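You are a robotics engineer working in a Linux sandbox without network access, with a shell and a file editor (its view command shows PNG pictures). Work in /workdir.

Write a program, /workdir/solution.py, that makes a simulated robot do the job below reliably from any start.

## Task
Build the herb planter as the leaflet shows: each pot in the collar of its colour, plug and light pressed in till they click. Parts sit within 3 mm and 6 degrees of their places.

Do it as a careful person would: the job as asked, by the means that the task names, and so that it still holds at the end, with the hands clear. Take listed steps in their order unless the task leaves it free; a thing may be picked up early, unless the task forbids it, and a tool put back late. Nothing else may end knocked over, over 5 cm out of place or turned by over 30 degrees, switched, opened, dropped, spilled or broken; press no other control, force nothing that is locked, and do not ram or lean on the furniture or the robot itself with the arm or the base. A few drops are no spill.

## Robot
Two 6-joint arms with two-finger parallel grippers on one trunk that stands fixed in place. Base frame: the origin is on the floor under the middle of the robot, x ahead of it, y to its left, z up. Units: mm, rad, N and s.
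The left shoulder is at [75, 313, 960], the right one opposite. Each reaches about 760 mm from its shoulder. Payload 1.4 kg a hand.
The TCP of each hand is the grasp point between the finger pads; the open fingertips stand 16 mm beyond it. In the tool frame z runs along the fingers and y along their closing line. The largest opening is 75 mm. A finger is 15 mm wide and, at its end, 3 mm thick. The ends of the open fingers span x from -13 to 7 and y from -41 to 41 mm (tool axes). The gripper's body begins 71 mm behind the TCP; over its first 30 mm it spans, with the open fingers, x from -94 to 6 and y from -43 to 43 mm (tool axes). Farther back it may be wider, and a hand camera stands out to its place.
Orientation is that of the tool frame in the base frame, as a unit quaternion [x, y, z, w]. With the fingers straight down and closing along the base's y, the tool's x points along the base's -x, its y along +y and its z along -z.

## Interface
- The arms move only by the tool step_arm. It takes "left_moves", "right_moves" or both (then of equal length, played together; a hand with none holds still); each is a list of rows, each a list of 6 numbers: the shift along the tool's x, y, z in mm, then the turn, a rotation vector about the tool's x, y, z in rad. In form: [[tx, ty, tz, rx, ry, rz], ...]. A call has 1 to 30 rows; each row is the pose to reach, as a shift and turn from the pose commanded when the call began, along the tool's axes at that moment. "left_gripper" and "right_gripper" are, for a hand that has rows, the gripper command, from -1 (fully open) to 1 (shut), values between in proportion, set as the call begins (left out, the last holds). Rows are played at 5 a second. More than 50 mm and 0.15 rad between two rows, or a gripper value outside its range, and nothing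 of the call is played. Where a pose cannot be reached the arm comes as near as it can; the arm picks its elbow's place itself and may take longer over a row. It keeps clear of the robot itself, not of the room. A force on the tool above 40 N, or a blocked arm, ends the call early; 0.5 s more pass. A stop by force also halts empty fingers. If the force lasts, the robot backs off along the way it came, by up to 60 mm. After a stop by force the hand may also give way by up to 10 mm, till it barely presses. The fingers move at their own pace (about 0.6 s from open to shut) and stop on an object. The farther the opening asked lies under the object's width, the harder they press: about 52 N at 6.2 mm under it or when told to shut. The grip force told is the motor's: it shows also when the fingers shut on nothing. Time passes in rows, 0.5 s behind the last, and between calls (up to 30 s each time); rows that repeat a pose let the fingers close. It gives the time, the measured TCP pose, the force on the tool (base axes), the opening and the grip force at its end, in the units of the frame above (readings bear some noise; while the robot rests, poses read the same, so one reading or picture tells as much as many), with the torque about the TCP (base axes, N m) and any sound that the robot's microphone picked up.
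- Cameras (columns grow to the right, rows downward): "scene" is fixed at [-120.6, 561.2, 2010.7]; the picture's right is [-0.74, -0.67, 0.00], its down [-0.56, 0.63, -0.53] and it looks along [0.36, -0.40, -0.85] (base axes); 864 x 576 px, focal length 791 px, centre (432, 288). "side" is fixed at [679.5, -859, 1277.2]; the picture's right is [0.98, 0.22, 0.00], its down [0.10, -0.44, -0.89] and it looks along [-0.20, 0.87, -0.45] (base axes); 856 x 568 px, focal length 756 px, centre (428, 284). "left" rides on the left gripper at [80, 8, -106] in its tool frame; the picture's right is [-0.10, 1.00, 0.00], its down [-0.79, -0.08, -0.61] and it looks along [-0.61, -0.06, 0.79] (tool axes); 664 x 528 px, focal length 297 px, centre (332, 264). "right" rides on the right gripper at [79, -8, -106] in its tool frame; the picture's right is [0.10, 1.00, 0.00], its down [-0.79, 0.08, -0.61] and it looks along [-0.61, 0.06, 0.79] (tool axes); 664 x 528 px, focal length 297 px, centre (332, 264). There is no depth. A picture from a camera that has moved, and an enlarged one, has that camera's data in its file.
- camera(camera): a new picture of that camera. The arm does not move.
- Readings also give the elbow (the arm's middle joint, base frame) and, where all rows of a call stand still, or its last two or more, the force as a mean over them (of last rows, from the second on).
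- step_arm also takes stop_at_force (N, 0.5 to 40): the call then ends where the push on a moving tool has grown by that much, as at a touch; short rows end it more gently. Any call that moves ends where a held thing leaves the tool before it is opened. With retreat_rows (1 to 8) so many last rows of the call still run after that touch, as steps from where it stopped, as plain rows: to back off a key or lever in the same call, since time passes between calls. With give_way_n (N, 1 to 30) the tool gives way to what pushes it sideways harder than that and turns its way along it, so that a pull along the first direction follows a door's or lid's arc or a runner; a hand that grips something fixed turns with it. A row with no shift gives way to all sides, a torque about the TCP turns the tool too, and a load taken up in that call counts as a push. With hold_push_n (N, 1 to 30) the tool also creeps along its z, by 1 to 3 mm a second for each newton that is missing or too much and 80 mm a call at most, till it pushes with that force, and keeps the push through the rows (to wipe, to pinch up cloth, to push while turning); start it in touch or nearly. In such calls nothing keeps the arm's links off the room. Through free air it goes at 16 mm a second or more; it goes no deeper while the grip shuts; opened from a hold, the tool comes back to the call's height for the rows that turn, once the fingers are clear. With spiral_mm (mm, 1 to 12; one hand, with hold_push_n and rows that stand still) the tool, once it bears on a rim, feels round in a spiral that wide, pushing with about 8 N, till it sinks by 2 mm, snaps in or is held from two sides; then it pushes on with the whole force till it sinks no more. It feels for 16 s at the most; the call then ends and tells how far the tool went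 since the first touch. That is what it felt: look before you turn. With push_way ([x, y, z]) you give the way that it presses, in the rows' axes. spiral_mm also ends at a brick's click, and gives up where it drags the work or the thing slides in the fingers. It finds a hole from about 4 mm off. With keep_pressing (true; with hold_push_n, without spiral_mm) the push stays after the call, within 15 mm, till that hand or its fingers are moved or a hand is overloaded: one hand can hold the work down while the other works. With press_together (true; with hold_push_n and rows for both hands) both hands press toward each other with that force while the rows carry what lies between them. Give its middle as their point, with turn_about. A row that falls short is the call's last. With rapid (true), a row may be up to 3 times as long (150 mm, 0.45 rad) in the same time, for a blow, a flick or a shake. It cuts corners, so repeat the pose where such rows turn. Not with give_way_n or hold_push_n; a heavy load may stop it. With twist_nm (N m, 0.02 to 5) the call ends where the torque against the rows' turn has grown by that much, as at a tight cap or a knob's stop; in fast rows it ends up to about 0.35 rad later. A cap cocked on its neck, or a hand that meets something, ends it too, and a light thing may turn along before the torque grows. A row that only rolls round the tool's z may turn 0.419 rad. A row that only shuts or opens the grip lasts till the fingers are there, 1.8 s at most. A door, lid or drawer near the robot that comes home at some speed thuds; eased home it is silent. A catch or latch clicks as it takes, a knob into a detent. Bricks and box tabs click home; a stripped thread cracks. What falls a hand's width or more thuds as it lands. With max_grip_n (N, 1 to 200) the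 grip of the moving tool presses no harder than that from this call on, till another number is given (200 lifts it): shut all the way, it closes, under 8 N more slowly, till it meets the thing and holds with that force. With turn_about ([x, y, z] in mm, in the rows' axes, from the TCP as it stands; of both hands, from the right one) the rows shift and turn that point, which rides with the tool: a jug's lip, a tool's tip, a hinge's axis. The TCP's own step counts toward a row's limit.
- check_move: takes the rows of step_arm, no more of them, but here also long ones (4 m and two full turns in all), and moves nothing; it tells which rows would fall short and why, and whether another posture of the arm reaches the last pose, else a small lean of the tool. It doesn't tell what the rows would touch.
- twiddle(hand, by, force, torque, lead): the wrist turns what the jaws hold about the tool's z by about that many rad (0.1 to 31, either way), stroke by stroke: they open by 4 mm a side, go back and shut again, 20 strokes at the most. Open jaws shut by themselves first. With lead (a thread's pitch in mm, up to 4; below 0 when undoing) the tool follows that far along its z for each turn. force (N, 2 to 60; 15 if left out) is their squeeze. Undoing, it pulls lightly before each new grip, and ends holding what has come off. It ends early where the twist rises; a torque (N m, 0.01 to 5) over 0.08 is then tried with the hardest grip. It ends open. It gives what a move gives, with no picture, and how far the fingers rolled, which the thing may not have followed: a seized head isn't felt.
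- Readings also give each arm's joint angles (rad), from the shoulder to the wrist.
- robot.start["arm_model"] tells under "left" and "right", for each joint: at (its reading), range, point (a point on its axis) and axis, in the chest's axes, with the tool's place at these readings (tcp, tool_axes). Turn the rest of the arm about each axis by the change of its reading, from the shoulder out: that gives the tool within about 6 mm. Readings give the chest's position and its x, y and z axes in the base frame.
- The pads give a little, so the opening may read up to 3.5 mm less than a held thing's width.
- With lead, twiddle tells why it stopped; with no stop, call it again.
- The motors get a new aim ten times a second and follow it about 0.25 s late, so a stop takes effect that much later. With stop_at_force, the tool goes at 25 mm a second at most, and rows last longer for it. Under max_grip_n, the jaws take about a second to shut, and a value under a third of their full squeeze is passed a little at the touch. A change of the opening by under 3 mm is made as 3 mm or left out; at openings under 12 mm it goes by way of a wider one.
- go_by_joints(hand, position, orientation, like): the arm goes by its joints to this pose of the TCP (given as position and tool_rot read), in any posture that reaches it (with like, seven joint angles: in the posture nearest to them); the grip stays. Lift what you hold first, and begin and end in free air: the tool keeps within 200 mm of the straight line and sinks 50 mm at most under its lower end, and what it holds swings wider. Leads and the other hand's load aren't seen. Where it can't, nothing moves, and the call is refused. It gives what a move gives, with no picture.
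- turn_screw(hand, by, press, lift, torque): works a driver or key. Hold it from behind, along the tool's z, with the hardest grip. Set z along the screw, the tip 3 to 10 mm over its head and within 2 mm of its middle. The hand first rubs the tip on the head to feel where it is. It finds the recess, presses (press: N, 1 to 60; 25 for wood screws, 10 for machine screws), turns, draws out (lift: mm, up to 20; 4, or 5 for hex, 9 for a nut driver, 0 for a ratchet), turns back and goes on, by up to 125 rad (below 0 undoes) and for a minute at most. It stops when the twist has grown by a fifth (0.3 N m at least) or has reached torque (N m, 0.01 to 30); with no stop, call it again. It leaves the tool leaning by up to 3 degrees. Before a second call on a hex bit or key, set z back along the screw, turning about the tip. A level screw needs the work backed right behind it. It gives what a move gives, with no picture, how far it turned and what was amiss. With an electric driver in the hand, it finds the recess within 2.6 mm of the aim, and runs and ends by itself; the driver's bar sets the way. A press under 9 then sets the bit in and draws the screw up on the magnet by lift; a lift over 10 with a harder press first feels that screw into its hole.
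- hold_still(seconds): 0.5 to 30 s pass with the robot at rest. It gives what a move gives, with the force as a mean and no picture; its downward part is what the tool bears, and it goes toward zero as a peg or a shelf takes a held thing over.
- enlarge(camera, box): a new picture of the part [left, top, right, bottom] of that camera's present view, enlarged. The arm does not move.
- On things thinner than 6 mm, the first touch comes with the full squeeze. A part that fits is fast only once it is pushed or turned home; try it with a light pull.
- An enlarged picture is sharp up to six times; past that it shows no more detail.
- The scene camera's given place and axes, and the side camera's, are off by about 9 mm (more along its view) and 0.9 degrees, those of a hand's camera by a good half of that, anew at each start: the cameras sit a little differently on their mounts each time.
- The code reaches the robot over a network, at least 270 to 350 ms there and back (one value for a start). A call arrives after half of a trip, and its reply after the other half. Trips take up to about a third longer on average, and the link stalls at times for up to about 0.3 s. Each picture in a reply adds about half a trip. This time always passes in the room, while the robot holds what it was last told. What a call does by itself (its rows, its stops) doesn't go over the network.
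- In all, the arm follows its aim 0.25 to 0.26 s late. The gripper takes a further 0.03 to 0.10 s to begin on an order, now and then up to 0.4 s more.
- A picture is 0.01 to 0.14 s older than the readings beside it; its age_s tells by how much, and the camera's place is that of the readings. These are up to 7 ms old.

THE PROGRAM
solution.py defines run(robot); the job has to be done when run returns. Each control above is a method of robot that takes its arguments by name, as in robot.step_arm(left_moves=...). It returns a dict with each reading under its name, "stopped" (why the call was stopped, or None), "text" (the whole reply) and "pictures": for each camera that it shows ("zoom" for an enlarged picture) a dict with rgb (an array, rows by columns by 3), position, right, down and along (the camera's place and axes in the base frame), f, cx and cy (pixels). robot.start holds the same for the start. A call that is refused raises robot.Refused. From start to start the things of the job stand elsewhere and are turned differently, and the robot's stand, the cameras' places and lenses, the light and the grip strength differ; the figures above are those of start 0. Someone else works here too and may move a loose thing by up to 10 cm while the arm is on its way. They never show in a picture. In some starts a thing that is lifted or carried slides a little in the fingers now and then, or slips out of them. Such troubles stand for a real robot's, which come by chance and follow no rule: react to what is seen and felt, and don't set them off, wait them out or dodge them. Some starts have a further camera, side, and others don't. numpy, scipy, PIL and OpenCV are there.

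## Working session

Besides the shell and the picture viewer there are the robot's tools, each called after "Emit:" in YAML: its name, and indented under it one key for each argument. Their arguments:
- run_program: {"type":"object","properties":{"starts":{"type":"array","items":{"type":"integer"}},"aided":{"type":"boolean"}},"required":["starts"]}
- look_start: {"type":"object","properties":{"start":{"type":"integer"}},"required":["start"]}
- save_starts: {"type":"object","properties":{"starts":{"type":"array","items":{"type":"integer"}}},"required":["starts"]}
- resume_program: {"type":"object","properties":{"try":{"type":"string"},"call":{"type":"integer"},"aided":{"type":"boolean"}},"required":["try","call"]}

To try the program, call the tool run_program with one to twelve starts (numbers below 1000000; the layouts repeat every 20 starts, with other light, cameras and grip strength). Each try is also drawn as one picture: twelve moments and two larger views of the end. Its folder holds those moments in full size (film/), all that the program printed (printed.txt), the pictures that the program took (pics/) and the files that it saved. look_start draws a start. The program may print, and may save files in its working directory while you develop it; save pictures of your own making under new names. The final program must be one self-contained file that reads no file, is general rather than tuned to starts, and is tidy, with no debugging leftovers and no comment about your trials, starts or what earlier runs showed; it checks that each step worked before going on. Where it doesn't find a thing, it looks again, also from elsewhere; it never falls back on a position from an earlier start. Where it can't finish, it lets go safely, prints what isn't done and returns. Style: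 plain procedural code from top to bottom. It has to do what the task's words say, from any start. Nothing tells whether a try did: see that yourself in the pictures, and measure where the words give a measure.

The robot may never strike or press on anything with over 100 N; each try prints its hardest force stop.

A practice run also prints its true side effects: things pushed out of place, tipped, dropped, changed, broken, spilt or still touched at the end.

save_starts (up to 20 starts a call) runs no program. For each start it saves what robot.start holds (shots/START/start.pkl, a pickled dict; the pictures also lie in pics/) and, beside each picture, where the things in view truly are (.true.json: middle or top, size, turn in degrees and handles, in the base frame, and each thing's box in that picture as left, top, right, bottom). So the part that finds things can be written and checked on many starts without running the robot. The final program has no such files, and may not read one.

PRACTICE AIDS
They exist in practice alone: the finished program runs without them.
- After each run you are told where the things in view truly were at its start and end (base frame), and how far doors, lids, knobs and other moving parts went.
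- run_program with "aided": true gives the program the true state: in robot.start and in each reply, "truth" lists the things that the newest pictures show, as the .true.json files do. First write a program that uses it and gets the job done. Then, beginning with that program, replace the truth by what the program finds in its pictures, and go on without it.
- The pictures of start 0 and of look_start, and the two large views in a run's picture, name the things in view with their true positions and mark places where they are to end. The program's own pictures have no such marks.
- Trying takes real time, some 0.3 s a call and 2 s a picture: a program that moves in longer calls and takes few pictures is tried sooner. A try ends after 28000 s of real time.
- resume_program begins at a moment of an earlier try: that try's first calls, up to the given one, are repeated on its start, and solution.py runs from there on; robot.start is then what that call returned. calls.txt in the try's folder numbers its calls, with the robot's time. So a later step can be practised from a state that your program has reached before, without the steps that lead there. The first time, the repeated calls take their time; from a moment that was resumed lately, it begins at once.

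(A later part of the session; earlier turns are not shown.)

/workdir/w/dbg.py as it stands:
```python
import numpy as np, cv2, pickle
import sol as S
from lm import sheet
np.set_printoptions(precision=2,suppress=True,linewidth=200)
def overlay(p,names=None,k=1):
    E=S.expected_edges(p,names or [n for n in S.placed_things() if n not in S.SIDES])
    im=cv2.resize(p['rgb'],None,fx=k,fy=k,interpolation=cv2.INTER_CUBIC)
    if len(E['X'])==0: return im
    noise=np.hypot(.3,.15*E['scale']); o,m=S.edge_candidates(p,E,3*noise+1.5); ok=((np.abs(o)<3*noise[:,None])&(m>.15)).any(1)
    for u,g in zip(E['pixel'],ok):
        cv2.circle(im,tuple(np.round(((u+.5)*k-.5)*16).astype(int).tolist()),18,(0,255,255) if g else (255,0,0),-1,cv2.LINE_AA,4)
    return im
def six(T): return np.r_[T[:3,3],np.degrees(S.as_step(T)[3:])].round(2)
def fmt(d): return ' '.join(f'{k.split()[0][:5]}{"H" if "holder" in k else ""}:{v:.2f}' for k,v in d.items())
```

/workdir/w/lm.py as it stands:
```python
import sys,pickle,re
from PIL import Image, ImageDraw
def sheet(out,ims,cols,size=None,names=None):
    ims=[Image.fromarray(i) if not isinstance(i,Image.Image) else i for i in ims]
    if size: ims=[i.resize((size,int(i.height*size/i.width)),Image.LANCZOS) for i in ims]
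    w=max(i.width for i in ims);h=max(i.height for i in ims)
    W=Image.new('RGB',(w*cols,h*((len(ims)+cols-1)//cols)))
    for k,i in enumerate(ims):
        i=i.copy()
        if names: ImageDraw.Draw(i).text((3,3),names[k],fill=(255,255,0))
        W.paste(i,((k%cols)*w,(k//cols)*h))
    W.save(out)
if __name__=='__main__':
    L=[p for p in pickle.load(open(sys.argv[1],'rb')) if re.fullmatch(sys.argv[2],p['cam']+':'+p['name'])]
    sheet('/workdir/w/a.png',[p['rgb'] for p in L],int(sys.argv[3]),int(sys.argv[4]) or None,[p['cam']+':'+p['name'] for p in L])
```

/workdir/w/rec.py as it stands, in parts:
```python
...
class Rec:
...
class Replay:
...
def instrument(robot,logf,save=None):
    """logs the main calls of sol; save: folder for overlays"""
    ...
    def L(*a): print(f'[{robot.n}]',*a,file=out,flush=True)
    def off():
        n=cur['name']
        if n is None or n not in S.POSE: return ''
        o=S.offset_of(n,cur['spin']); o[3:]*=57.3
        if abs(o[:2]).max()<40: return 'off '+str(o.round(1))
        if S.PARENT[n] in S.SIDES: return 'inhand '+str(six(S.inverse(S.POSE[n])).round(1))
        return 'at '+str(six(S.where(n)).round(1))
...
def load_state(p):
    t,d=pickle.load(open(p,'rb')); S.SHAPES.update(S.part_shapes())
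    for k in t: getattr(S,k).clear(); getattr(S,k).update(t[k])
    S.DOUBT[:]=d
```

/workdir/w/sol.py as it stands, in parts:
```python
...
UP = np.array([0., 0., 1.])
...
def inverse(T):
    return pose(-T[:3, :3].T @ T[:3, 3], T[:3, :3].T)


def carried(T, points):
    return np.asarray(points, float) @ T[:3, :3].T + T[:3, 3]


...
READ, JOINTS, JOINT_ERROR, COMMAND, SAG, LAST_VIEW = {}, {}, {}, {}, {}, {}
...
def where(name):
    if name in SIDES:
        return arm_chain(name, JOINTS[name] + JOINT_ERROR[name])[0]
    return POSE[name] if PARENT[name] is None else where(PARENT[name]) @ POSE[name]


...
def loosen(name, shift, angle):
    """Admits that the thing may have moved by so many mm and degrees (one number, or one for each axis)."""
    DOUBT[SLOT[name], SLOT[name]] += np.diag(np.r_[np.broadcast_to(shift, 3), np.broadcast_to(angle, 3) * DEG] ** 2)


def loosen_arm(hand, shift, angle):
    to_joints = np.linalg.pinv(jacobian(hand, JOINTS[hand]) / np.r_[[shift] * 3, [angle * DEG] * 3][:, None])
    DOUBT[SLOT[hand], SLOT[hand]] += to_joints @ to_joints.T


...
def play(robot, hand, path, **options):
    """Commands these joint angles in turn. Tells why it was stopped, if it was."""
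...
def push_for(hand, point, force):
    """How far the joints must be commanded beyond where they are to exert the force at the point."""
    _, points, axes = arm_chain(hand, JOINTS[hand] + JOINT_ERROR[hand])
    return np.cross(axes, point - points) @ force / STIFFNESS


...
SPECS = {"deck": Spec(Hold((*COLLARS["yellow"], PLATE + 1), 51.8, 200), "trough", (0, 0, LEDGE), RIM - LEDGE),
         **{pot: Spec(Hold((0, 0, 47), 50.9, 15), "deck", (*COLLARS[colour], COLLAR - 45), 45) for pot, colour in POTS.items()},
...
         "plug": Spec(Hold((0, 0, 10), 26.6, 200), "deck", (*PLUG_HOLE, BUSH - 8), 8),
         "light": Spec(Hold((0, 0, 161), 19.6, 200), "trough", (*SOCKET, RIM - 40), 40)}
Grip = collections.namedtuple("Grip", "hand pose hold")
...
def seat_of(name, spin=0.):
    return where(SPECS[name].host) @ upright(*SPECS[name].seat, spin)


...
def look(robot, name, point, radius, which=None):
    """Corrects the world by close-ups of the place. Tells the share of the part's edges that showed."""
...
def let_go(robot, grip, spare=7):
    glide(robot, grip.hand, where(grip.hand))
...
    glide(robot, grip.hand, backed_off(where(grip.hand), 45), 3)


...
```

```bash
cd /workdir; cat src/p5_plan.py src/p6_steps.py
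```

```text
# ---------------------------------------------------------------- choosing grips and viewpoints

# Where a part is held (x, y, and how low the fingertips go), how wide it is there, and how hard it is squeezed.
Hold = collections.namedtuple("Hold", "at width squeeze")
# How a part is held, what it sits in, where, and how deep it goes in.
Spec = collections.namedtuple("Spec", "hold host seat depth")
SPECS = {"deck": Spec(Hold((*COLLARS["yellow"], PLATE + 1), 51.8, 200), "trough", (0, 0, LEDGE), RIM - LEDGE),
         **{pot: Spec(Hold((0, 0, 47), 50.9, 15), "deck", (*COLLARS[colour], COLLAR - 45), 45) for pot, colour in POTS.items()},
         "gauge": Spec(Hold((0, 0, 62), 12, 30), "deck", (*GAUGE_HOLE, BUSH - 45), 45),
         "plug": Spec(Hold((0, 0, 10), 26.6, 200), "deck", (*PLUG_HOLE, BUSH - 8), 8),
         "light": Spec(Hold((0, 0, 161), 19.6, 200), "trough", (*SOCKET, RIM - 40), 40)}
Grip = collections.namedtuple("Grip", "hand pose hold")
PAD, TIP = np.array([-1., 0, 9]), np.array([5.3, 0, 16])


def is_round(name):
    return name not in ("deck", "light")


def seat_of(name, spin=0.):
    return where(SPECS[name].host) @ upright(*SPECS[name].seat, spin)


def grip_on(hold, heading, lean):
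    """The tool's pose in the part's frame when it holds it."""
    axes = leaning(heading, lean)
    return pose(np.array(hold.at) - np.r_[(axes @ PAD)[:2], (axes @ TIP)[2]], axes)


def backed_off(T, by):
    return shifted(T, by * unit(UP - T[:3, 2]))


def strain(hand, T):
    """How awkward the pose is for the arm."""
    q = aim_for(hand, T)
    return np.inf if slack(hand, T) < 0 else 3 * q[4] ** 2 + 40 * max(0, .25 - slack(hand, T))


def crowding(hand, T, opening, part, others):
    """How near the hand at T and on its way there comes to the part (but for its fingertips) and to the others."""
    room = 14
    for back in (0, 20):
        solids = arm_solids(hand, joints_for(hand, backed_off(T, back)), opening)
        room = clearance(solids[2:], part, clearance(solids, others, room))
    return np.inf if room < 1.5 else 20 / room


def least(options, cheap, dear):
    """The option with the least sum of two costs, and that sum; the dear one is reckoned only where it matters."""
    best = (np.inf, None)
    for cost, option in sorted(((cheap(option), option) for option in options), key=lambda pair: pair[0]):
        if cost + 1.4 >= best[0]:
            break
        best = min(best, (cost + dear(option), option), key=lambda pair: pair[0])
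    return best


def plan_move(name, hold, goal, hands=SIDES):
    """Chooses the grip on the part, and the part's turn at its goal (a pose in the base frame)."""
    start, lift, plans = where(name), (SPECS[name].depth + 15) * UP, []
    headings = [90 * DEG] if name == "light" else np.arange(0, 360, 7.5) * DEG
    for hand, lean in itertools.product(hands, np.arange(10, 71, 5) * DEG):
        def reach(T, grip):
            return strain(hand, T @ grip) + (np.inf if slack(hand, shifted(T, lift) @ grip) < -.08 else 0)

        def taking(grip):
            return crowding(hand, start @ grip, hold.width + 18, solids_of(name), obstacles_for(hand, [name]))

        def leaving(T, grip):
            part = [(T, solid) for solid in SHAPES[name]] + solids_of(SPECS[name].host)
            return crowding(hand, T @ grip, hold.width + 7, part, obstacles_for(hand, [name, SPECS[name].host]))

        grips = [grip_on(hold, heading, lean) for heading in headings]
        if is_round(name):
            cost, grip = least(grips, lambda g: reach(start, g), taking)
            more, spin = least(headings if cost < np.inf else [], lambda s: reach(goal @ upright(0, 0, 0, s), grip),
                               lambda s: leaving(goal @ upright(0, 0, 0, s), grip))
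        else:
            cost, grip = least(grips, lambda g: reach(start, g) + reach(goal, g), lambda g: taking(g) + leaving(goal, g))
            more, spin = 0, 0.
        plans.append((cost + more + 5 * lean, Grip(hand, grip, hold), spin))
    cost, grip, spin = min(plans, key=lambda plan: plan[0])
    return (grip, spin) if cost < np.inf else (None, 0.)


def free_spot(name):
    """A clear place on the board, as near to both arms as can be."""
    others = solids_of(*[other for other in placed_things() if other not in (name, "board")])

    def cost(T):
        far = max(np.linalg.norm((where(hand + " mount") - T)[:2, 3]) for hand in SIDES)
        return far - 4 * clearance([(T, solid) for solid in SHAPES[name]], others, 70)

    return min((where("board") @ upright(x, y, 0) for x in range(-240, 241, 40) for y in range(-110, 111, 22)), key=cost)


def viewpoint(hand, points, work):
    """A pose from which this hand's camera sees the points, across the view of the other hand at the pose `work`."""
    target, other = points.mean(0), OTHER[hand]
    busy = [solid for up in (0, 70) for solid in arm_solids(other, joints_for(other, shifted(work, up * UP)), OPEN)]
    obstacles, along = obstacles_for(hand), unit(target - carried(work, POSE[other + " camera"][:3, 3]))
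    options = []
    for heading, drop, far in itertools.product(np.arange(-110, 111, 10) * DEG, np.array([25, 35, 45, 55]) * DEG, (220, 280, 350)):
        axes, way = leaning(heading, 75 * DEG - drop), leaning(heading, 90 * DEG - drop)[:, 2]
        T = pose(target - far * way - axes @ POSE[hand + " camera"][:3, 3], axes)
        options.append((T, far / 40 + 8 * (way @ along) ** 2))

    def dear(option):
        eye, solids = carried(option[0], POSE[hand + " camera"][:3, 3]), arm_solids(hand, joints_for(hand, option[0]), OPEN)
        hidden = first_hits(eye, unit(points - eye), busy + obstacles)[0] < np.linalg.norm(points - eye, axis=1) - 4
        return 1.4 + 15 * hidden.mean() if min(clearance(solids, obstacles), clearance(solids, busy, 60) - 25) > 25 else np.inf

    option = least(options, lambda option: option[1] + .4 * strain(hand, option[0]), dear)[1]
    return lookout(hand, 1) if option is None else option[0]


# ---------------------------------------------------------------- the steps

def look(robot, name, point, radius, which=None):
    """Corrects the world by close-ups of the place. Tells the share of the part's edges that showed."""
    for camera in cameras()[2:]:
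        loosen(camera + " camera", .3, .015)
    for part in anchors()[1:]:
        loosen(part, .15, .05)
    return fit(pictures_of(robot, point, radius, which), anchors())[name]


def middle_of(name):
    points = outline(solids_of(name))
    return (points.min(0) + points.max(0)) / 2, np.linalg.norm(np.ptp(points, axis=0)) / 2


def mouth_of(name):
    """Points round the opening that takes the part."""
    spec = SPECS[name]
    points = frame(160, 45, spec.depth + 1) if name == "deck" else ring(max(spec.hold.width / 2, 14), spec.depth + 3)
    return carried(seat_of(name), points)


def offset_of(name, spin):
    """The part's shift from its seat and its turn, in the seat's axes."""
    return as_step(inverse(seat_of(name, spin)) @ where(name))


def let_go(robot, grip, spare=7):
    glide(robot, grip.hand, where(grip.hand))
    set_grip(robot, grip.hand, grip.hold.width + spare)
    glide(robot, grip.hand, backed_off(where(grip.hand), 45), 3)


def pick_up(robot, name, grip):
    hand, hold = grip.hand, grip.hold
    set_grip(robot, hand, hold.width + 18)
    travel(robot, hand, backed_off(where(name) @ grip.pose, 70))
    for back in (30, 0):
        loosen(name, (1, 1, 0), 0)
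        if look(robot, name, middle_of(name)[0], min(middle_of(name)[1] + 45, 150), [hand, "scene"]) < FOUND:
            return False
        glide(robot, hand, backed_off(where(name) @ grip.pose, back))
        settle(robot, hand, backed_off(where(name) @ grip.pose, back), 1.2, 1.1)
    look(robot, name, middle_of(name)[0], min(middle_of(name)[1] + 25, 150), [hand])
    settle(robot, hand, where(name) @ grip.pose, 1.2, 1.1)
    if abs(set_grip(robot, hand, 0, hold.squeeze) - hold.width + 1.5) > 4:
        return False
    if PARENT.get(name + " holder") == name:
        set_thing(name + " holder", "board", where(name + " holder"), 0, 0)
    set_thing(name, hand, where(name), 1.5, 1.5)
    glide(robot, hand, shifted(where(hand), (55 if name + " holder" in POSE else 30) * UP), 3)
    look(robot, name, middle_of(name)[0], min(middle_of(name)[1] + 25, 170), [hand, "scene"])
    return True


def feel_in(robot, hand, T, foot, radius, force=2.):
    """Lowers the tool to T, where the foot of its load touches, and spirals round there under a light push."""
    push = push_for(hand, foot, -force * UP)
    spiral = [aim_for(hand, shifted(T, radius * k / 21 * turn([0, 0, k * .9])[0])) - SAG[hand] + push * min(1, k / 3)
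              for k in range(22)]
    return play(robot, hand, dithered(line_to(hand, T, 1.5) + spiral + [aim_for(hand, T) - SAG[hand] + push], 1.1, 4))


def put_in(robot, hand, name, spin):
    spec = SPECS[name]
    foot = frame(160, 45, 0, pitch=400) if name == "deck" else np.zeros((1, 3))

    def tool_at(height):
        return shifted(seat_of(name, spin), height * UP) @ inverse(POSE[name])

    def check(slip=.3):
        loosen(name, slip, slip)
        loosen("trough", (slip, slip, 0), (0, 0, slip / 4))
        return look(robot, name, seat_of(name)[:3, 3] + (spec.depth + 10) * UP, 170 if name == "deck" else 65)

    travel(robot, hand, tool_at(spec.depth + 25))
    travel(robot, OTHER[hand], viewpoint(OTHER[hand], mouth_of(name), tool_at(0)))
    settle(robot, hand, tool_at(spec.depth + 25), 3)
    check(3)
    for attempt in range(5):
        for _ in range(3):
            settle(robot, hand, tool_at(spec.depth + 6), 1., 1.3, carried(POSE[name], foot), 2)
            check()
            if np.abs(carried(inverse(seat_of(name, spin)) @ where(name), foot) - foot)[:, :2].max() < (3 if name in POTS else 1):
                break
        if name in POTS:
            glide(robot, hand, tool_at(spec.depth - 12), 2)
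        else:
            feel_in(robot, hand, tool_at(spec.depth - .5), where(name)[:3, 3], 1.5 + .5 * attempt)
        check(1.5)
        if offset_of(name, spin)[2] < spec.depth - 2.5:
            break
    else:
        return False
    glide(robot, hand, tool_at(-3), 2)
    check(1.5)
    return True


def press_home(robot, hand, point):
    """Presses straight down at the point, harder and harder, till it clicks. Tells whether it did."""
    heard, start = len(HEARD), COMMAND[hand]
    for force in (8, 13, 18, 22, 26):
        goal = JOINTS[hand] - SAG[hand] + push_for(hand, point, -force * UP)
        if play(robot, hand, [*np.linspace(COMMAND[hand], goal, 4)[1:], goal]) or clicked(heard):
            break
    rest = JOINTS[hand] - SAG[hand]
    play(robot, hand, np.linspace(COMMAND[hand], rest, 6)[1:])
    return clicked(heard)


def clicked(since):
    return any(line.startswith("heard") and ("snap" in line or "click" in line)
               for text in HEARD[since:] for line in text.splitlines())


def set_down(robot, name, grip, spot):
    """Stands the held part on the board."""
    hand = grip.hand

    def tool_at(height):
        return shifted(spot, height * UP) @ inverse(POSE[name])

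    travel(robot, hand, tool_at(25))
    for height, slip in ((20, 3), (5, .3)):
        settle(robot, hand, tool_at(height), 2)
        loosen(name, slip, slip)
        look(robot, name, middle_of(name)[0], middle_of(name)[1] + 40)
    glide(robot, hand, tool_at(-2), 1.5)
    set_thing(name, "board", where(name), 2, 2)
    let_go(robot, grip, 30)
    look(robot, name, middle_of(name)[0], middle_of(name)[1] + 40)


def pass_on(robot, name):
    """Brings the part to where the other arm reaches it."""
    spot = free_spot(name)
    grip, spin = plan_move(name, SPECS[name].hold, spot)
    if not pick_up(robot, name, grip):
        raise Trouble("pick")
    spot = spot @ upright(0, 0, 0, spin)
    set_down(robot, name, grip, spot)
    for arm in SIDES:
        travel(robot, arm, lookout(arm, 1))


def move_part(robot, name, stop=False):
    for arm in SIDES:
        travel(robot, arm, lookout(arm, 1))
    grip, spin = plan_move(name, SPECS[name].hold, seat_of(name))
    if grip is None:
        pass_on(robot, name)
        grip, spin = plan_move(name, SPECS[name].hold, seat_of(name))
    hand = grip.hand
    if not pick_up(robot, name, grip):
        raise Trouble("pick")
    if not put_in(robot, hand, name, spin):
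        raise Trouble("put")
    if stop: return grip
    if name in ("plug", "light"):
        press_home(robot, hand, where(name)[:3, 3])
    set_thing(name, SPECS[name].host, where(name), 2, 2)
    let_go(robot, grip)
    return look(robot, name, middle_of(name)[0], min(middle_of(name)[1] + 25, 170))
```

```bash
cd /workdir; cat solution.py; cat w/rec.py; cat w/lg.sh; cat w/sh.py; ls runs; ls runs/022_start1 runs/025_start1 | head -60
```

```text
import sys; sys.path.insert(0,'/workdir/w')
from rec import *
from sol import *
def run(robot):
    robot=Rec(robot); load_state('/workdir/runs/022_start1/state474.pkl'); robot.n=474; L,cur,off,wrap=instrument(robot,'log.txt','ov'); cur['name']=name='light'
    h='right'; T0=where(h); q=JOINTS[h]-SAG[h]; pt=carried(where(name),(0,-10,0)); push=push_for(h,pt,-UP); L(push*25)
    for F in (10,14,18,22,26,30):
        goal=q+push*min(F,10); o={} if F<12 else dict(hold_push_n=F,keep_pressing=True,push_way=(-UP@arm_chain(h,COMMAND[h]+JOINT_ERROR[h])[0][:3,:3]).tolist())
        r=S.play(robot,h,[*np.linspace(COMMAND[h],goal,4)[1:],*[goal]*8],**o); t=READ['text']
        L(F,r,(where(h)[:3,3]-T0[:3,3]).round(1),READ[h+'_contact_force'],READ[h+'_torque'],off())
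        loosen(name,1.5,1.5); loosen_arm(h,2,.5); loosen('trough',1,(1,.2,.3)); S.look(robot,name,carried(seat_of(name),(0,0,60)),110,['left','side']); L('trough',six(inverse(where('board'))@where('trough')))
        if r or 'heard' in t: break
    S.play(robot,h,np.linspace(COMMAND[h],q,6)[1:]);L(READ[h+'_contact_force'],(where(h)[:3,3]-T0[:3,3]).round(1))
    S.let_go(robot,Grip('right',None,SPECS[name].hold),20)
"""dev wrapper: records robot calls for offline replay, logs fits"""
import sys,pickle,time,numpy as np,cv2
import sol as S
from dbg import six,fmt,overlay
from lm import sheet
class Rec:
    def __init__(s,robot): s.robot=robot; s.start=robot.start; s.Refused=robot.Refused; s.f=open('rec.pkl','wb'); pickle.dump(('start',{},robot.start),s.f); s.n=0
    def __getattr__(s,n):
        def call(**kw):
            r=getattr(s.robot,n)(**kw); s.n+=1; pickle.dump((n,kw,r),s.f); s.f.flush(); return r
        return call
def load(p):
    out=[]
    with open(p,'rb') as f:
        while True:
            try: out.append(pickle.load(f))
            except EOFError: return out
class Replay:
    class Refused(Exception): pass
    def __init__(s,p): s.L=load(p); s.start=s.L[0][2]; s.n=0
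    def __getattr__(s,n):
        def call(**kw):
            if n=='step_arm':
                if s.n+1<len(s.L) and s.L[s.n+1][0]=='step_arm' and s.L[s.n+1][1].keys()==kw.keys(): s.n+=1
                return [e for e in s.L[:s.n+1] if e[0] in('step_arm','start')][-1][2]
            s.n+=1
            while s.n<len(s.L) and s.L[s.n][0]=='step_arm': S.take_readings(s.L[s.n][2]); s.n+=1
            if s.n>=len(s.L): raise EOFError
            m,k,r=s.L[s.n]
            if m!=n or k.get('camera')!=kw.get('camera'): raise EOFError((s.n,m,n))
            return r
        return call
def instrument(robot,logf,save=None):
    """logs the main calls of sol; save: folder for overlays"""
    import os
    out=open(logf,'w') if isinstance(logf,str) else logf
    cur={'name':None,'spin':0.}
    def L(*a): print(f'[{robot.n}]',*a,file=out,flush=True)
    def off():
        n=cur['name']
        if n is None or n not in S.POSE: return ''
        o=S.offset_of(n,cur['spin']); o[3:]*=57.3
        if abs(o[:2]).max()<40: return 'off '+str(o.round(1))
        if S.PARENT[n] in S.SIDES: return 'inhand '+str(six(S.inverse(S.POSE[n])).round(1))
        return 'at '+str(six(S.where(n)).round(1))
    def wrap(n,after=None,before=None):
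        f=getattr(S,n)
        def g(*a,**k):
            b=before(*a,**k) if before else None
            r=f(*a,**k)
            if after: after(r,b,*a,**k)
            return r
        setattr(S,n,g)
    def pm(r,b,name,*a):
        if r[0] is None: return L('PLAN',name,'none')
        cur['name']=name; cur['spin']=r[1]; T=S.where(name)@r[0].pose; z=T[:3,2]
        L('PLAN',name,r[0].hand,f'head {np.degrees(np.arctan2(z[1],z[0])):.0f} lean {np.degrees(np.arccos(-z[2])):.0f} spin {np.degrees(r[1]):.0f}')
    wrap('plan_move',pm)
    def af(r,b,pics,names,*a,**k):
        n=cur['name']; d=''
        for h in S.SIDES:
            if any(p['camera']==h for p in pics): d+=f' d{h[0].upper()} {six(S.inverse(b[h])@S.where(h))[:3].round(1)}'
        L(' fit',''.join(p['camera'][:2] for p in pics),fmt({k:v for k,v in r.items() if k==n or n is None or k==getattr(S.SPECS.get(n),'host',0)}),off(),d)
        if save:
            pickle.dump((robot.n,n,[p['camera'] for p in pics],dict(S.JOINTS),{k:S.where(k) for k in [*S.SIDES,*S.placed_things()]},dict(S.PARENT),r),open('states.pkl','ab'))
            os.makedirs(save,exist_ok=True)
            for k,p in enumerate(pics): cv2.imwrite(f'{save}/{robot.n:03d}_{k}{p["camera"]}.jpg',overlay(p,list(names))[...,::-1],[1,92])
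    wrap('fit',af,lambda *a,**k:{h:S.where(h) for h in S.SIDES})
    def mv(tag):
        def f(r,b,rb,h,T,*a,**k):
            L(' '+tag,h[0],'miss',(S.where(h)[:3,3]-T[:3,3]).round(1),'F',S.READ[h+'_contact_force'],'w',S.READ[h+'_grip_width'],off() if S.load_of(h) else '',S.READ['stopped'] or '')
        return f
    for n in('travel','settle','glide','feel_in'): wrap(n,mv(n))
    wrap('set_grip',lambda r,b,rb,h,*a,**k:L(' grip',h[0],a,r,S.READ[h+'_grip_force']))
    def pl(r,b,rb,h,*a,**k):
        for l in S.READ['text'].split('\n'):
            if not l.startswith(('clock','left_','right_','chest','left joints','right joints')): L('  TEXT',l)
    wrap('play',pl)
    return L,cur,off,wrap
def true_world():
    U=S.upright; D=S.DEG
    S.set_thing('board',None,U(550,-70,761,-90*D),0,0)
    for n,T in {'trough':U(580,-70,761,-90*D),'deck':U(550,175,773,0),'basil pot':U(430,-400,761),'chive pot':U(430,-315,761),'thyme pot':U(425,280,761),'parsley pot':U(510,280,761),'plug':U(505,-320,761),'gauge':U(585,280,763),'light':U(635.5,-360,761,-90*D)}.items():
        S.set_thing(n,'board',T,*((2,1) if n=='light' else (.3,.1)))
        if n+' holder' in S.SHAPES: S.set_thing(n+' holder',n,S.shifted(T,-S.STANDING[n][0]*S.UP),0,0)
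STATE=['POSE','PARENT','READ','JOINTS','JOINT_ERROR','COMMAND','SAG','LAST_VIEW']
def save_state(n): pickle.dump(({k:dict(getattr(S,k)) for k in STATE},S.DOUBT.copy()),open(f'state{n}.pkl','wb'))
def load_state(p):
    t,d=pickle.load(open(p,'rb')); S.SHAPES.update(S.part_shapes())
    for k in t: getattr(S,k).clear(); getattr(S,k).update(t[k])
    S.DOUBT[:]=d
# compact log view: lg.sh run from to
grep -v "TEXT$\|TEXT $" /workdir/runs/$1/log.txt | sed -e 's/  */ /g' -e 's/\[ /[/g' -e 's/ \]/]/g' -e 's/ F \[[^]]*\]//' -e 's/ w [0-9.]*//' | awk -F'[][]' -v a=${2:-0} -v b=${3:-9999} '$2>=a && $2<=b' | cut -c1-${4:-150}
import sys,glob
from lm import *
run=sys.argv[1]; fs=[f for n in sys.argv[2].split(',') for f in sorted(glob.glob(f'/workdir/runs/{run}/ov/{n}*'))]
sheet('/workdir/w/a.png',[Image.open(f) for f in fs],int(sys.argv[3]) if len(sys.argv)>3 else 2,int(sys.argv[4]) if len(sys.argv)>4 else 640,[f.split('/')[-1] for f in fs])
002_start1
003_start1
004_start1
004_start16
004_start18
004_start3
005_start1
006_start1
007_start1
008_start2
008_start7
009_start1
010_start1
010_start12
010_start6
010_start9
011_start1
012_start16
012_start18
012_start3
013_start16
013_start3
014_start16
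015_start16
016_start1
016_start16
016_start18
017_start1
018_start1
019_start1
020_start1
021_start1
022_start1
023_start1
024_start1
025_start1
runs/022_start1:
calls.txt
film
film.png
log.txt
ov
pics
printed.txt
rec.pkl
solution.py
state429.pkl
state474.pkl
states.pkl

runs/025_start1:
calls.txt
film
film.png
log.txt
ov
pics
printed.txt
rec.pkl
solution.py
states.pkl
```

View /workdir/start0/pics/000_side.png

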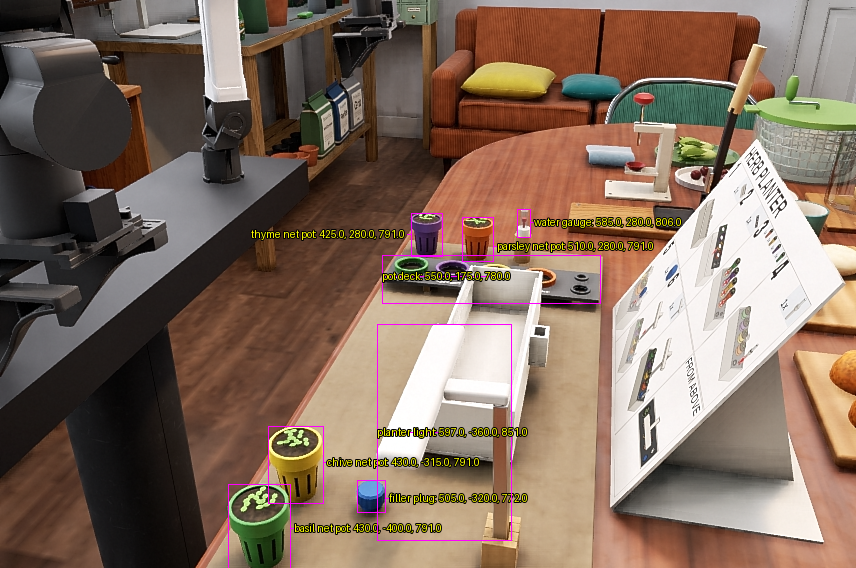

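```bash
cd /workdir; sh w/lg.sh 022_start1 445 9999 170; echo; for r in 023 024 025; do echo == $r; cat runs/${r}_start1/solution.py | tail -n +5; cat runs/${r}_start1/log.txt | cut -c1-220 | grep -v "TEXT $"; done; ls runs/022_start1/ov | tail -20
```

```text
[445] grip r (0, 200) 19.5 54.1
[446] glide r miss [-5.7 1.9 -13.6] inhand [-0.2 -7.7 172.8 -94.1 94.3 48.8] 
[448] fit risc troug:0.76 light:0.80 inhand [0.1 -6.7 173.4 -94.9 94.4 48.] dR [-0. 0.6 0.]
[449] travel r miss [-2.6 -1.9 -2.7] off [2.7 -6.7 62.2 -1.4 -0.3 0.7] 
[450] travel l miss [-2. 3.6 3.5] 
[452] settle r miss [0. -0.1 -2.7] off [0.2 -1. 62.2 -0.4 -0. 0.1] 
[455] fit lescsi troug:0.92 light:0.92 off [-2.8 -1.9 59.7 -0.4 0.6 1.2] dL [0.5 1.9 2.3]
[457] settle r miss [0.4 0.2 -1.8] off [0.2 0.2 44.2 -0.1 -0.1 0.1] 
[460] fit lescsi troug:0.94 light:0.89 off [1.6 0.8 44.7 -0.1 -0.2 0.] dL [-0.1 0.4 -0.3]
[462] settle r miss [-0.2 -0.2 1.6] off [0.2 0. 47.6 0. -0. -0.1] 
[465] fit lescsi troug:0.93 light:0.93 off [-0.6 -0.8 46.4 -0.1 -0.1 0.] dL [0.8 -0.3 0.2]
[467] feel_in r miss [-1.7 -1.2 -8.5] off [2. -5.6 30.9 -1.3 -0.3 0.1] 
[470] fit lescsi troug:0.95 light:0.96 off [0.5 -0.3 32.9 0.3 -0.3 0.2] dL [-1.1 0. -0.8]
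[471] glide r miss [-0.4 -0.2 11.4] off [-0.5 1.7 8.5 0.7 0.2 0.3] 
[474] fit lescsi troug:0.95 light:0.95 off [-0.1 0.4 7.9 0.4 -0. 0.4] dL [0.6 -0.2 0.3]
[474] STATE 474

== 023
    robot=Rec(robot); load_state('/workdir/runs/022_start1/state474.pkl'); robot.n=474; L,cur,off,wrap=instrument(robot,'log.txt','ov'); cur['name']=name='light'
    h='right'; T0=where(h)
    for F in (4,8,12,16,20,24,27):
        goal=JOINTS[h]-SAG[h]+push_for(h,where(name)[:3,3],-F*UP)
        r=S.play(robot,h,[*np.linspace(COMMAND[h],goal,4)[1:],goal]); t=READ['text']
        L(F,r,(where(h)[:3,3]-T0[:3,3]).round(1),READ[h+'_contact_force'],off())
        loosen(name,1.5,1.5); loosen_arm(h,2,.5); loosen('trough',1,(1,.2,.3)); S.look(robot,name,carried(seat_of(name),(0,0,60)),110,['left','side','scene']); L('trough',six(where('trough')),six(inverse(where('board'))@where('trough')))
        if r or 'heard' in t: break
    S.play(robot,h,np.linspace(COMMAND[h],JOINTS[h]-SAG[h],6)[1:]);L(READ[h+'_contact_force'])
    S.let_go(robot,Grip('right',None,SPECS[name].hold),20)
[475] 4 None [-1.   1.3 -1.8] [2.3, 1.5, 4.2] off [-1.2 -1.2  6.1  0.2 -0.1  0.7]
[478]  fit lesisc troug:0.97 light:0.91 off [-0.4  0.4  7.1  0.4  0.1  0. ]  dL [0.  0.1 0.4]
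[478] trough [583.13 -81.26 756.18   0.03  -0.03 -90.7 ] [-2.74 29.46  0.2   0.15 -0.04 -0.01]
[479] 8 None [-0.7  1.2 -2.1] [-3.6, -3.2, 4.4] off [-0.6 -0.6  6.5  0.2  0.   0.1]
[482]  fit lesisc troug:0.97 light:0.91 off [-0.3 -0.1  7.1  0.3  0.1 -0. ]  dL [0.  0.1 0.1]
[482] trough [583.16 -81.09 756.1    0.03  -0.05 -90.7 ] [-2.89 29.5   0.11  0.17 -0.05 -0.01]
[483] 12 None [-1.3  1.4 -3.4] [1.7, 1.8, 12.4] off [-0.6 -2.   5.4 -0.   0.1  0.1]
[486]  fit lesisc troug:0.97 light:0.89 off [-0.4 -0.1  6.8  0.3  0.2 -0.1]  dL [-0.  -0.  -0.2]
[486] trough [583.44 -80.83 755.93   0.02  -0.02 -90.68] [-3.15 29.78 -0.06  0.14 -0.04  0.01]
[487]   TEXT stops so far: 1
[487]   TEXT stopped in row 4 (right hand): the arm was blocked; the commanded pose is now the measured one
[487] 16 stopped in row 4 (right hand): the arm was blocked; the commanded pose is now the measured one [2.  0.9 0.8] [0.1, -0.4, 0.3] off [-0.2  4.6 10.3  1.1  0.3 -0.4]
[490]  fit lesisc troug:0.97 light:0.92 off [-0.4  0.4  7.1  0.2  0.2 -0.1]  dL [-0.1  0.2  0.2]
[490] trough [583.2  -80.94 756.12   0.03  -0.05 -90.7 ] [-3.03 29.56  0.13  0.16 -0.05 -0.01]
[491]   TEXT stops so far: 1
[491] [1.5, 0.3, -0.3]
[492]   TEXT stops so far: 1
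[492]  glide r miss [-0.5 -0.6 -1. ] F [-0.4, -0.4, -2.3] w 19.5 off [-0.5  0.1  7.3  0.2  0.2  0.2] 
[493]   TEXT stops so far: 1
[493]  grip r (39.6,) 39.5 0.0
[494]   TEXT stops so far: 1
[494]  glide r miss [-0.3 -0.2  2.2] F [1.9, 0.4, -0.5] w 39.5 off [ -1.9 -20.8  49.7   0.2   0.4   0.5] 
== 024
    robot=Rec(robot); load_state('/workdir/runs/022_start1/state474.pkl'); robot.n=474; L,cur,off,wrap=instrument(robot,'log.txt','ov'); cur['name']=name='light'
    h='right'; T0=where(h); q=JOINTS[h]-SAG[h]; pt=carried(where(name),(0,-10,0)); push=push_for(h,pt,-UP); L(push*25)
    for F in (10,14,18,22,26,30):
        goal=q+push*F; o={} if F<12 else dict(hold_push_n=F,keep_pressing=True,push_way=(-UP@arm_chain(h,COMMAND[h]+JOINT_ERROR[h])[0][:3,:3]).tolist())
        r=S.play(robot,h,[*np.linspace(COMMAND[h],goal,4)[1:],goal,goal,goal],**o); t=READ['text']
        L(F,r,(where(h)[:3,3]-T0[:3,3]).round(1),READ[h+'_contact_force'],READ[h+'_torque'],off())
        loosen(name,1.5,1.5); loosen_arm(h,2,.5); loosen('trough',1,(1,.2,.3)); S.look(robot,name,carried(seat_of(name),(0,0,60)),110,['left','side']); L('trough',six(inverse(where('board'))@where('trough')))
        if r or 'heard' in t: break
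    S.play(robot,h,np.linspace(COMMAND[h],q,6)[1:]);L(READ[h+'_contact_force'],(where(h)[:3,3]-T0[:3,3]).round(1))
    S.let_go(robot,Grip('right',None,SPECS[name].hold),20)
[474] [ 0.    0.19  0.13  0.34  0.07 -0.  ]
[475] 10 None [-1.8  1.  -3.7] [3.0, 1.9, 9.0] [0.05, 0.32, 0.0] off [-0.7 -2.9  4.2 -0.1 -0.1  0.6]
[477]  fit lesi troug:0.95 light:0.91 off [-0.2 -0.   6.8  0.3  0.1 -0.2]  dL [-0.   0.1 -0. ]
[477] trough [-3.23 29.19  0.49  0.13  0.    0.04]
[478] 14 None [-0.6  1.1 -3.9] [3.7, 0.9, 14.9] [-0.06, 0.41, 0.03] off [-0.5  0.1  5.2  0.4  0.2 -0. ]
[480]  fit lesi troug:0.96 light:0.91 off [-0.4  0.1  6.7  0.2  0.2 -0.2]  dL [-0.   0.   0.1]
[480] trough [-3.34 29.25  0.37  0.13  0.    0.04]
[481]   TEXT stops so far: 1
[481]   TEXT stopped in row 6 (right hand): the arm was blocked; the commanded pose is now the measured one
[481] 18 stopped in row 6 (right hand): the arm was blocked; the commanded pose is now the measured one [2.5 1.1 0.9] [0.2, 1.0, 2.8] [0.02, 0.11, 0.03] off [-1.2  7.2 10.7  1.5  0.4 -0.4]
[483]  fit lesi troug:0.96 light:0.92 off [-0.3  0.5  6.9 -0.   0.2 -0.1]  dL [0.  0.  0.1]
[483] trough [-3.43 29.2   0.4   0.11 -0.    0.05]
[484]   TEXT stops so far: 1
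[484] [-6.3, -3.0, -3.6] [ 0.1 -1.2  2.5]
[485]   TEXT stops so far: 1
[485]  glide r miss [ 0.2 -0.3 -3.3] F [2.7, 2.0, -0.9] w 19.5 off [ 1.4  0.3  8.1 -0.4  0.4 -0.2] 
[486]   TEXT stops so far: 1
[486]  grip r (39.6,) 39.5 0.1
[487]   TEXT stops so far: 1
[487]  glide r miss [ 0.5 -1.8  0.4] F [5.6, 2.7, 1.5] w 39.5 off [  2.9 -20.1  49.2  -0.6   0.4  -0.3] 
== 025
    robot=Rec(robot); load_state('/workdir/runs/022_start1/state474.pkl'); robot.n=474; L,cur,off,wrap=instrument(robot,'log.txt','ov'); cur['name']=name='light'
    h='right'; T0=where(h); q=JOINTS[h]-SAG[h]; pt=carried(where(name),(0,-10,0)); push=push_for(h,pt,-UP); L(push*25)
    for F in (10,14,18,22,26,30):
        goal=q+push*min(F,10); o={} if F<12 else dict(hold_push_n=F,keep_pressing=True,push_way=(-UP@arm_chain(h,COMMAND[h]+JOINT_ERROR[h])[0][:3,:3]).tolist())
        r=S.play(robot,h,[*np.linspace(COMMAND[h],goal,4)[1:],*[goal]*8],**o); t=READ['text']
        L(F,r,(where(h)[:3,3]-T0[:3,3]).round(1),READ[h+'_contact_force'],READ[h+'_torque'],off())
        loosen(name,1.5,1.5); loosen_arm(h,2,.5); loosen('trough',1,(1,.2,.3)); S.look(robot,name,carried(seat_of(name),(0,0,60)),110,['left','side']); L('trough',six(inverse(where('board'))@where('trough')))
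        if r or 'heard' in t: break
    S.play(robot,h,np.linspace(COMMAND[h],q,6)[1:]);L(READ[h+'_contact_force'],(where(h)[:3,3]-T0[:3,3]).round(1))
    S.let_go(robot,Grip('right',None,SPECS[name].hold),20)
[474] [ 0.    0.19  0.13  0.34  0.07 -0.  ]
[475] 10 None [-1.6  1.1 -4. ] [-0.6, -0.2, 8.4] [0.03, 0.21, -0.01] off [-0.7 -2.9  3.9 -0.2 -0.2  0.6]
[477]  fit lesi troug:0.96 light:0.91 off [-0.1 -0.1  6.9  0.3  0.1 -0.2]  dL [-0.   0.1 -0. ]
[477] trough [-3.28 29.15  0.5   0.13  0.01  0.04]
[478] 14 None [ 1.   1.  -3.7] [0.6, -0.3, 12.4] [-0.1, 0.38, 0.02] off [-1.   4.   5.6  1.2  0.4 -0.2]
[480]  fit lesi troug:0.96 light:0.93 off [-0.4  0.5  6.8  0.   0.2 -0.2]  dL [ 0.7 -0.2  0.5]
[480] trough [-3.08 29.45  0.24  0.13 -0.02  0.03]
[481]   TEXT stops so far: 1
[481]   TEXT stopped in row 11 (right hand): the arm was blocked; the commanded pose is now the measured one
[481] 18 stopped in row 11 (right hand): the arm was blocked; the commanded pose is now the measured one [ 9.7  1.  -0.4] [-0.2, 0.7, 2.3] [0.08, 0.1, 0.04] off [-1.6 23.3 10.5  4.2  0.5 -0.8]
[483]  fit lesi troug:0.70 light:0.26 off [ 1.1 21.3 12.8  5.6  0.5  0.6]  dL [-0.8  0.3 -0.1]
[483] trough [-2.98 29.7   1.94 -2.22 -0.03  0.01]
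[484]   TEXT stops so far: 1
[484] [-11.6, -6.1, -5.1] [ 3.7 -2.3 10.3]
[485]   TEXT stops so far: 1
[485]  glide r miss [ 0.6 -0.8 -0.6] F [-2.0, -0.4, -2.5] w 19.5 off [ 2.7  7.5 21.3  2.9  0.8  0.8] 
[486]   TEXT stops so far: 1
[486]  grip r (39.6,) 39.5 0.1
[487]   TEXT stops so far: 1
[487]  glide r miss [ 1.8 -1.   3.8] F [7.7, 3.7, 2.1] w 39.5 off [  0.7 -11.6  65.2   3.5   1.6   0.9] 
434_0scene.jpg
438_0scene.jpg
441_0right.jpg
448_0right.jpg
448_1scene.jpg
455_0left.jpg
455_1scene.jpg
455_2side.jpg
460_0left.jpg
460_1scene.jpg
460_2side.jpg
465_0left.jpg
465_1scene.jpg
465_2side.jpg
470_0left.jpg
470_1scene.jpg
470_2side.jpg
474_0left.jpg
474_1scene.jpg
474_2side.jpg
```

```bash
cd /workdir/w; ls ../runs/023_start1/ov; python sh.py 023_start1 486_0,486_1 2 760
```

```text
478_0left.jpg
478_1side.jpg
478_2scene.jpg
482_0left.jpg
482_1side.jpg
482_2scene.jpg
486_0left.jpg
486_1side.jpg
486_2scene.jpg
490_0left.jpg
490_1side.jpg
490_2scene.jpg
```

View /workdir/w/a.png

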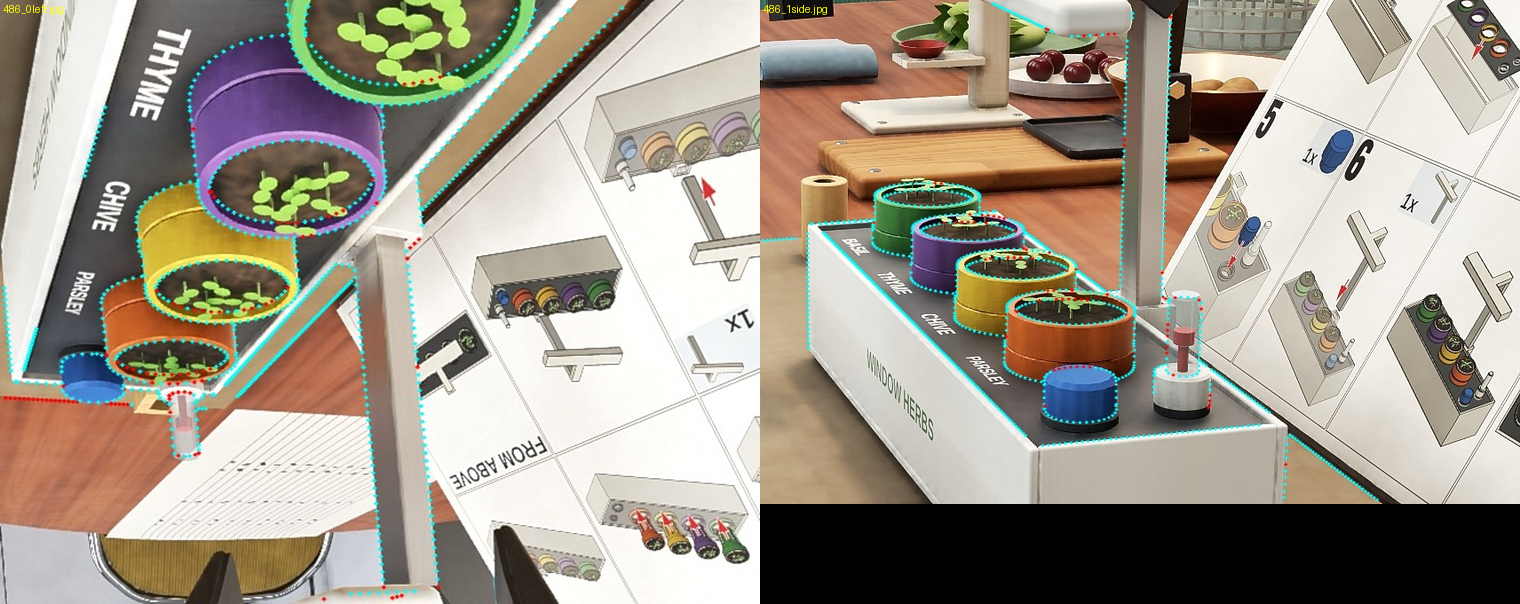

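View /workdir/runs/023_start1/film.png

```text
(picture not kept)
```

```bash
cd /workdir; cat > solution.py <<'E'
import sys; sys.path.insert(0,'/workdir/w')
from rec import *
from sol import *
def run(robot):
    robot=Rec(robot); load_state('/workdir/runs/022_start1/state474.pkl'); robot.n=474; L,cur,off,wrap=instrument(robot,'log.txt','ov'); cur['name']=name='light'
    h='right'; T0=where(h); q=JOINTS[h]-SAG[h]; pt=carried(where(name),(0,-8,0)); push=push_for(h,pt,-UP); L(push*25)
    for F in (17,20,23,26,29):
        S.play(robot,h,np.linspace(COMMAND[h],q+push*12,6)[1:])
        r=S.play(robot,h,[q+push*F,q+push*F,q+push*10]); t=READ['text']
        L(F,r,(where(h)[:3,3]-T0[:3,3]).round(1),READ[h+'_contact_force'],READ[h+'_torque'],off())
        loosen(name,1.5,1.5); loosen_arm(h,2,.5); loosen('trough',1,(1,.2,.3)); S.look(robot,name,carried(seat_of(name),(0,0,60)),110,['left','side']); L('trough',six(inverse(where('board'))@where('trough')))
        if 'heard' in t: break
    S.play(robot,h,np.linspace(COMMAND[h],q,6)[1:]);L(READ[h+'_contact_force'],(where(h)[:3,3]-T0[:3,3]).round(1))
    S.let_go(robot,Grip('right',None,SPECS[name].hold),20)
E
```

```text
(no output)
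```

Emit:
resume_program:
  try: "022_start1"
  call: 474

```text
start 1: the program ran to its end; ended at 1187 s after 20 calls; force stops 0; side effects: none; picture: runs/026_start1/film.png
truly, at the start (base frame, mm): pot deck middle [550.0, 175.0, 780.0], turned 0.0 degrees; basil net pot middle [430.0, -400.0, 791.0], turned -90.0 degrees; thyme net pot middle [425.0, 280.0, 791.0], turned -90.0 degrees; chive net pot middle [430.0, -315.0, 791.0], turned -90.0 degrees; parsley net pot middle [510.0, 280.0, 791.0], turned -90.0 degrees; water gauge middle [585.0, 280.0, 806.0], turned -90.0 degrees; filler plug middle [505.0, -320.0, 772.0], turned -90.0 degrees; planter light middle [597.0, -360.0, 851.0], turned -90.0 degrees
truly, at the end (base frame, mm): pot deck middle [580.0, -70.0, 830.0], turned -90.0 degrees; basil net pot middle [580.0, 55.0, 822.0], turned 0.0 degrees; thyme net pot middle [579.0, -10.0, 822.0], turned -91.0 degrees; chive net pot middle [580.0, -75.0, 822.0], turned -45.0 degrees; parsley net pot middle [580.0, -140.0, 822.0], turned -112.0 degrees; water gauge middle [601.0, -203.0, 831.0], turned -150.0 degrees; filler plug middle [560.0, -203.0, 835.0], turned -90.0 degrees; planter light middle [605.0, -70.0, 887.0], turned -90.0 degrees; herb trough middle [590.0, -70.0, 796.0], turned -90.0 degrees; planter board middle [550.0, -70.0, 778.0], turned -90.0 degrees; planter leaflet middle [825.0, -70.0, 883.0], turned -90.0 degrees
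```

```bash
cd /workdir; r=$(ls runs | tail -1); echo $r; cat runs/$r/log.txt | cut -c1-200 | grep -v "TEXT $\|stops so far"
```

```text
026_start1
[474] [ 0.    0.19  0.13  0.35  0.07 -0.  ]
[476] 17 None [-1.2 -0.1 -4. ] [-5.8, -3.1, 5.5] [0.07, 0.1, -0.06] off [ 0.5 -2.5  3.9 -0.2 -0.2  0.5]
[478]  fit lesi troug:0.95 light:0.92 off [-0.3 -0.2  6.9  0.2  0.1 -0.2]  dL [-0.   0.1  0. ]
[478] trough [-3.19 29.18  0.45  0.13 -0.    0.03]
[480] 20 None [ 0.3  0.6 -1.5] [6.3, 3.1, 10.5] [-0.02, 0.31, -0.09] off [-0.7  0.8  7.7  0.4  0.2 -0.2]
[482]  fit lesi troug:0.96 light:0.92 off [-0.3 -0.1  6.9  0.1  0.2 -0.3]  dL [-0.  -0.   0.2]
[482] trough [-3.04 29.71 -0.01  0.15 -0.02  0.02]
[484] 23 None [ 0.3 -0.  -3.3] [-3.1, -2.0, 8.3] [-0.03, 0.22, -0.01] off [ 0.2  0.2  5.9  0.1  0.1 -0.4]
[486]  fit lesi troug:0.96 light:0.93 off [-0.2  0.   6.9  0.1  0.2 -0.3]  dL [-0.   0.   0.1]
[486] trough [-3.15 29.73 -0.11  0.16 -0.02  0.02]
[487]   TEXT stopped in row 5 (right hand): the arm was blocked; the commanded pose is now the measured one
[488]   TEXT heard: snap
[488] 26 None [ 0.5  0.6 -3.9] [-3.1, -0.3, 7.7] [-0.05, 0.1, -0.11] off [-0.5  0.2  5.6  0.1  0.2 -0.1]
[490]  fit lesi troug:0.96 light:0.89 off [ 0.3 -0.   5.5 -0.1 -0.  -0.2]  dL [-0.1  0.  -0. ]
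[490] trough [-3.18 29.78 -0.12  0.17 -0.03  0.02]
[491] [-8.9, -5.8, -5.7] [1.2 1.7 0.2]
[492]  glide r miss [-0.3 -0.1 -0.4] F [3.0, 2.2, -0.4] w 19.5 off [-2.   2.1  9.4  0.5  0.3 -0.4] 
[493]  grip r (39.6,) 39.5 0.0
[494]  glide r miss [ 0.7 -0.5  4.2] F [-3.5, -2.3, -1.3] w 39.5 off [ -2.7 -16.7  52.9   0.8   0.6  -0.2] 
```

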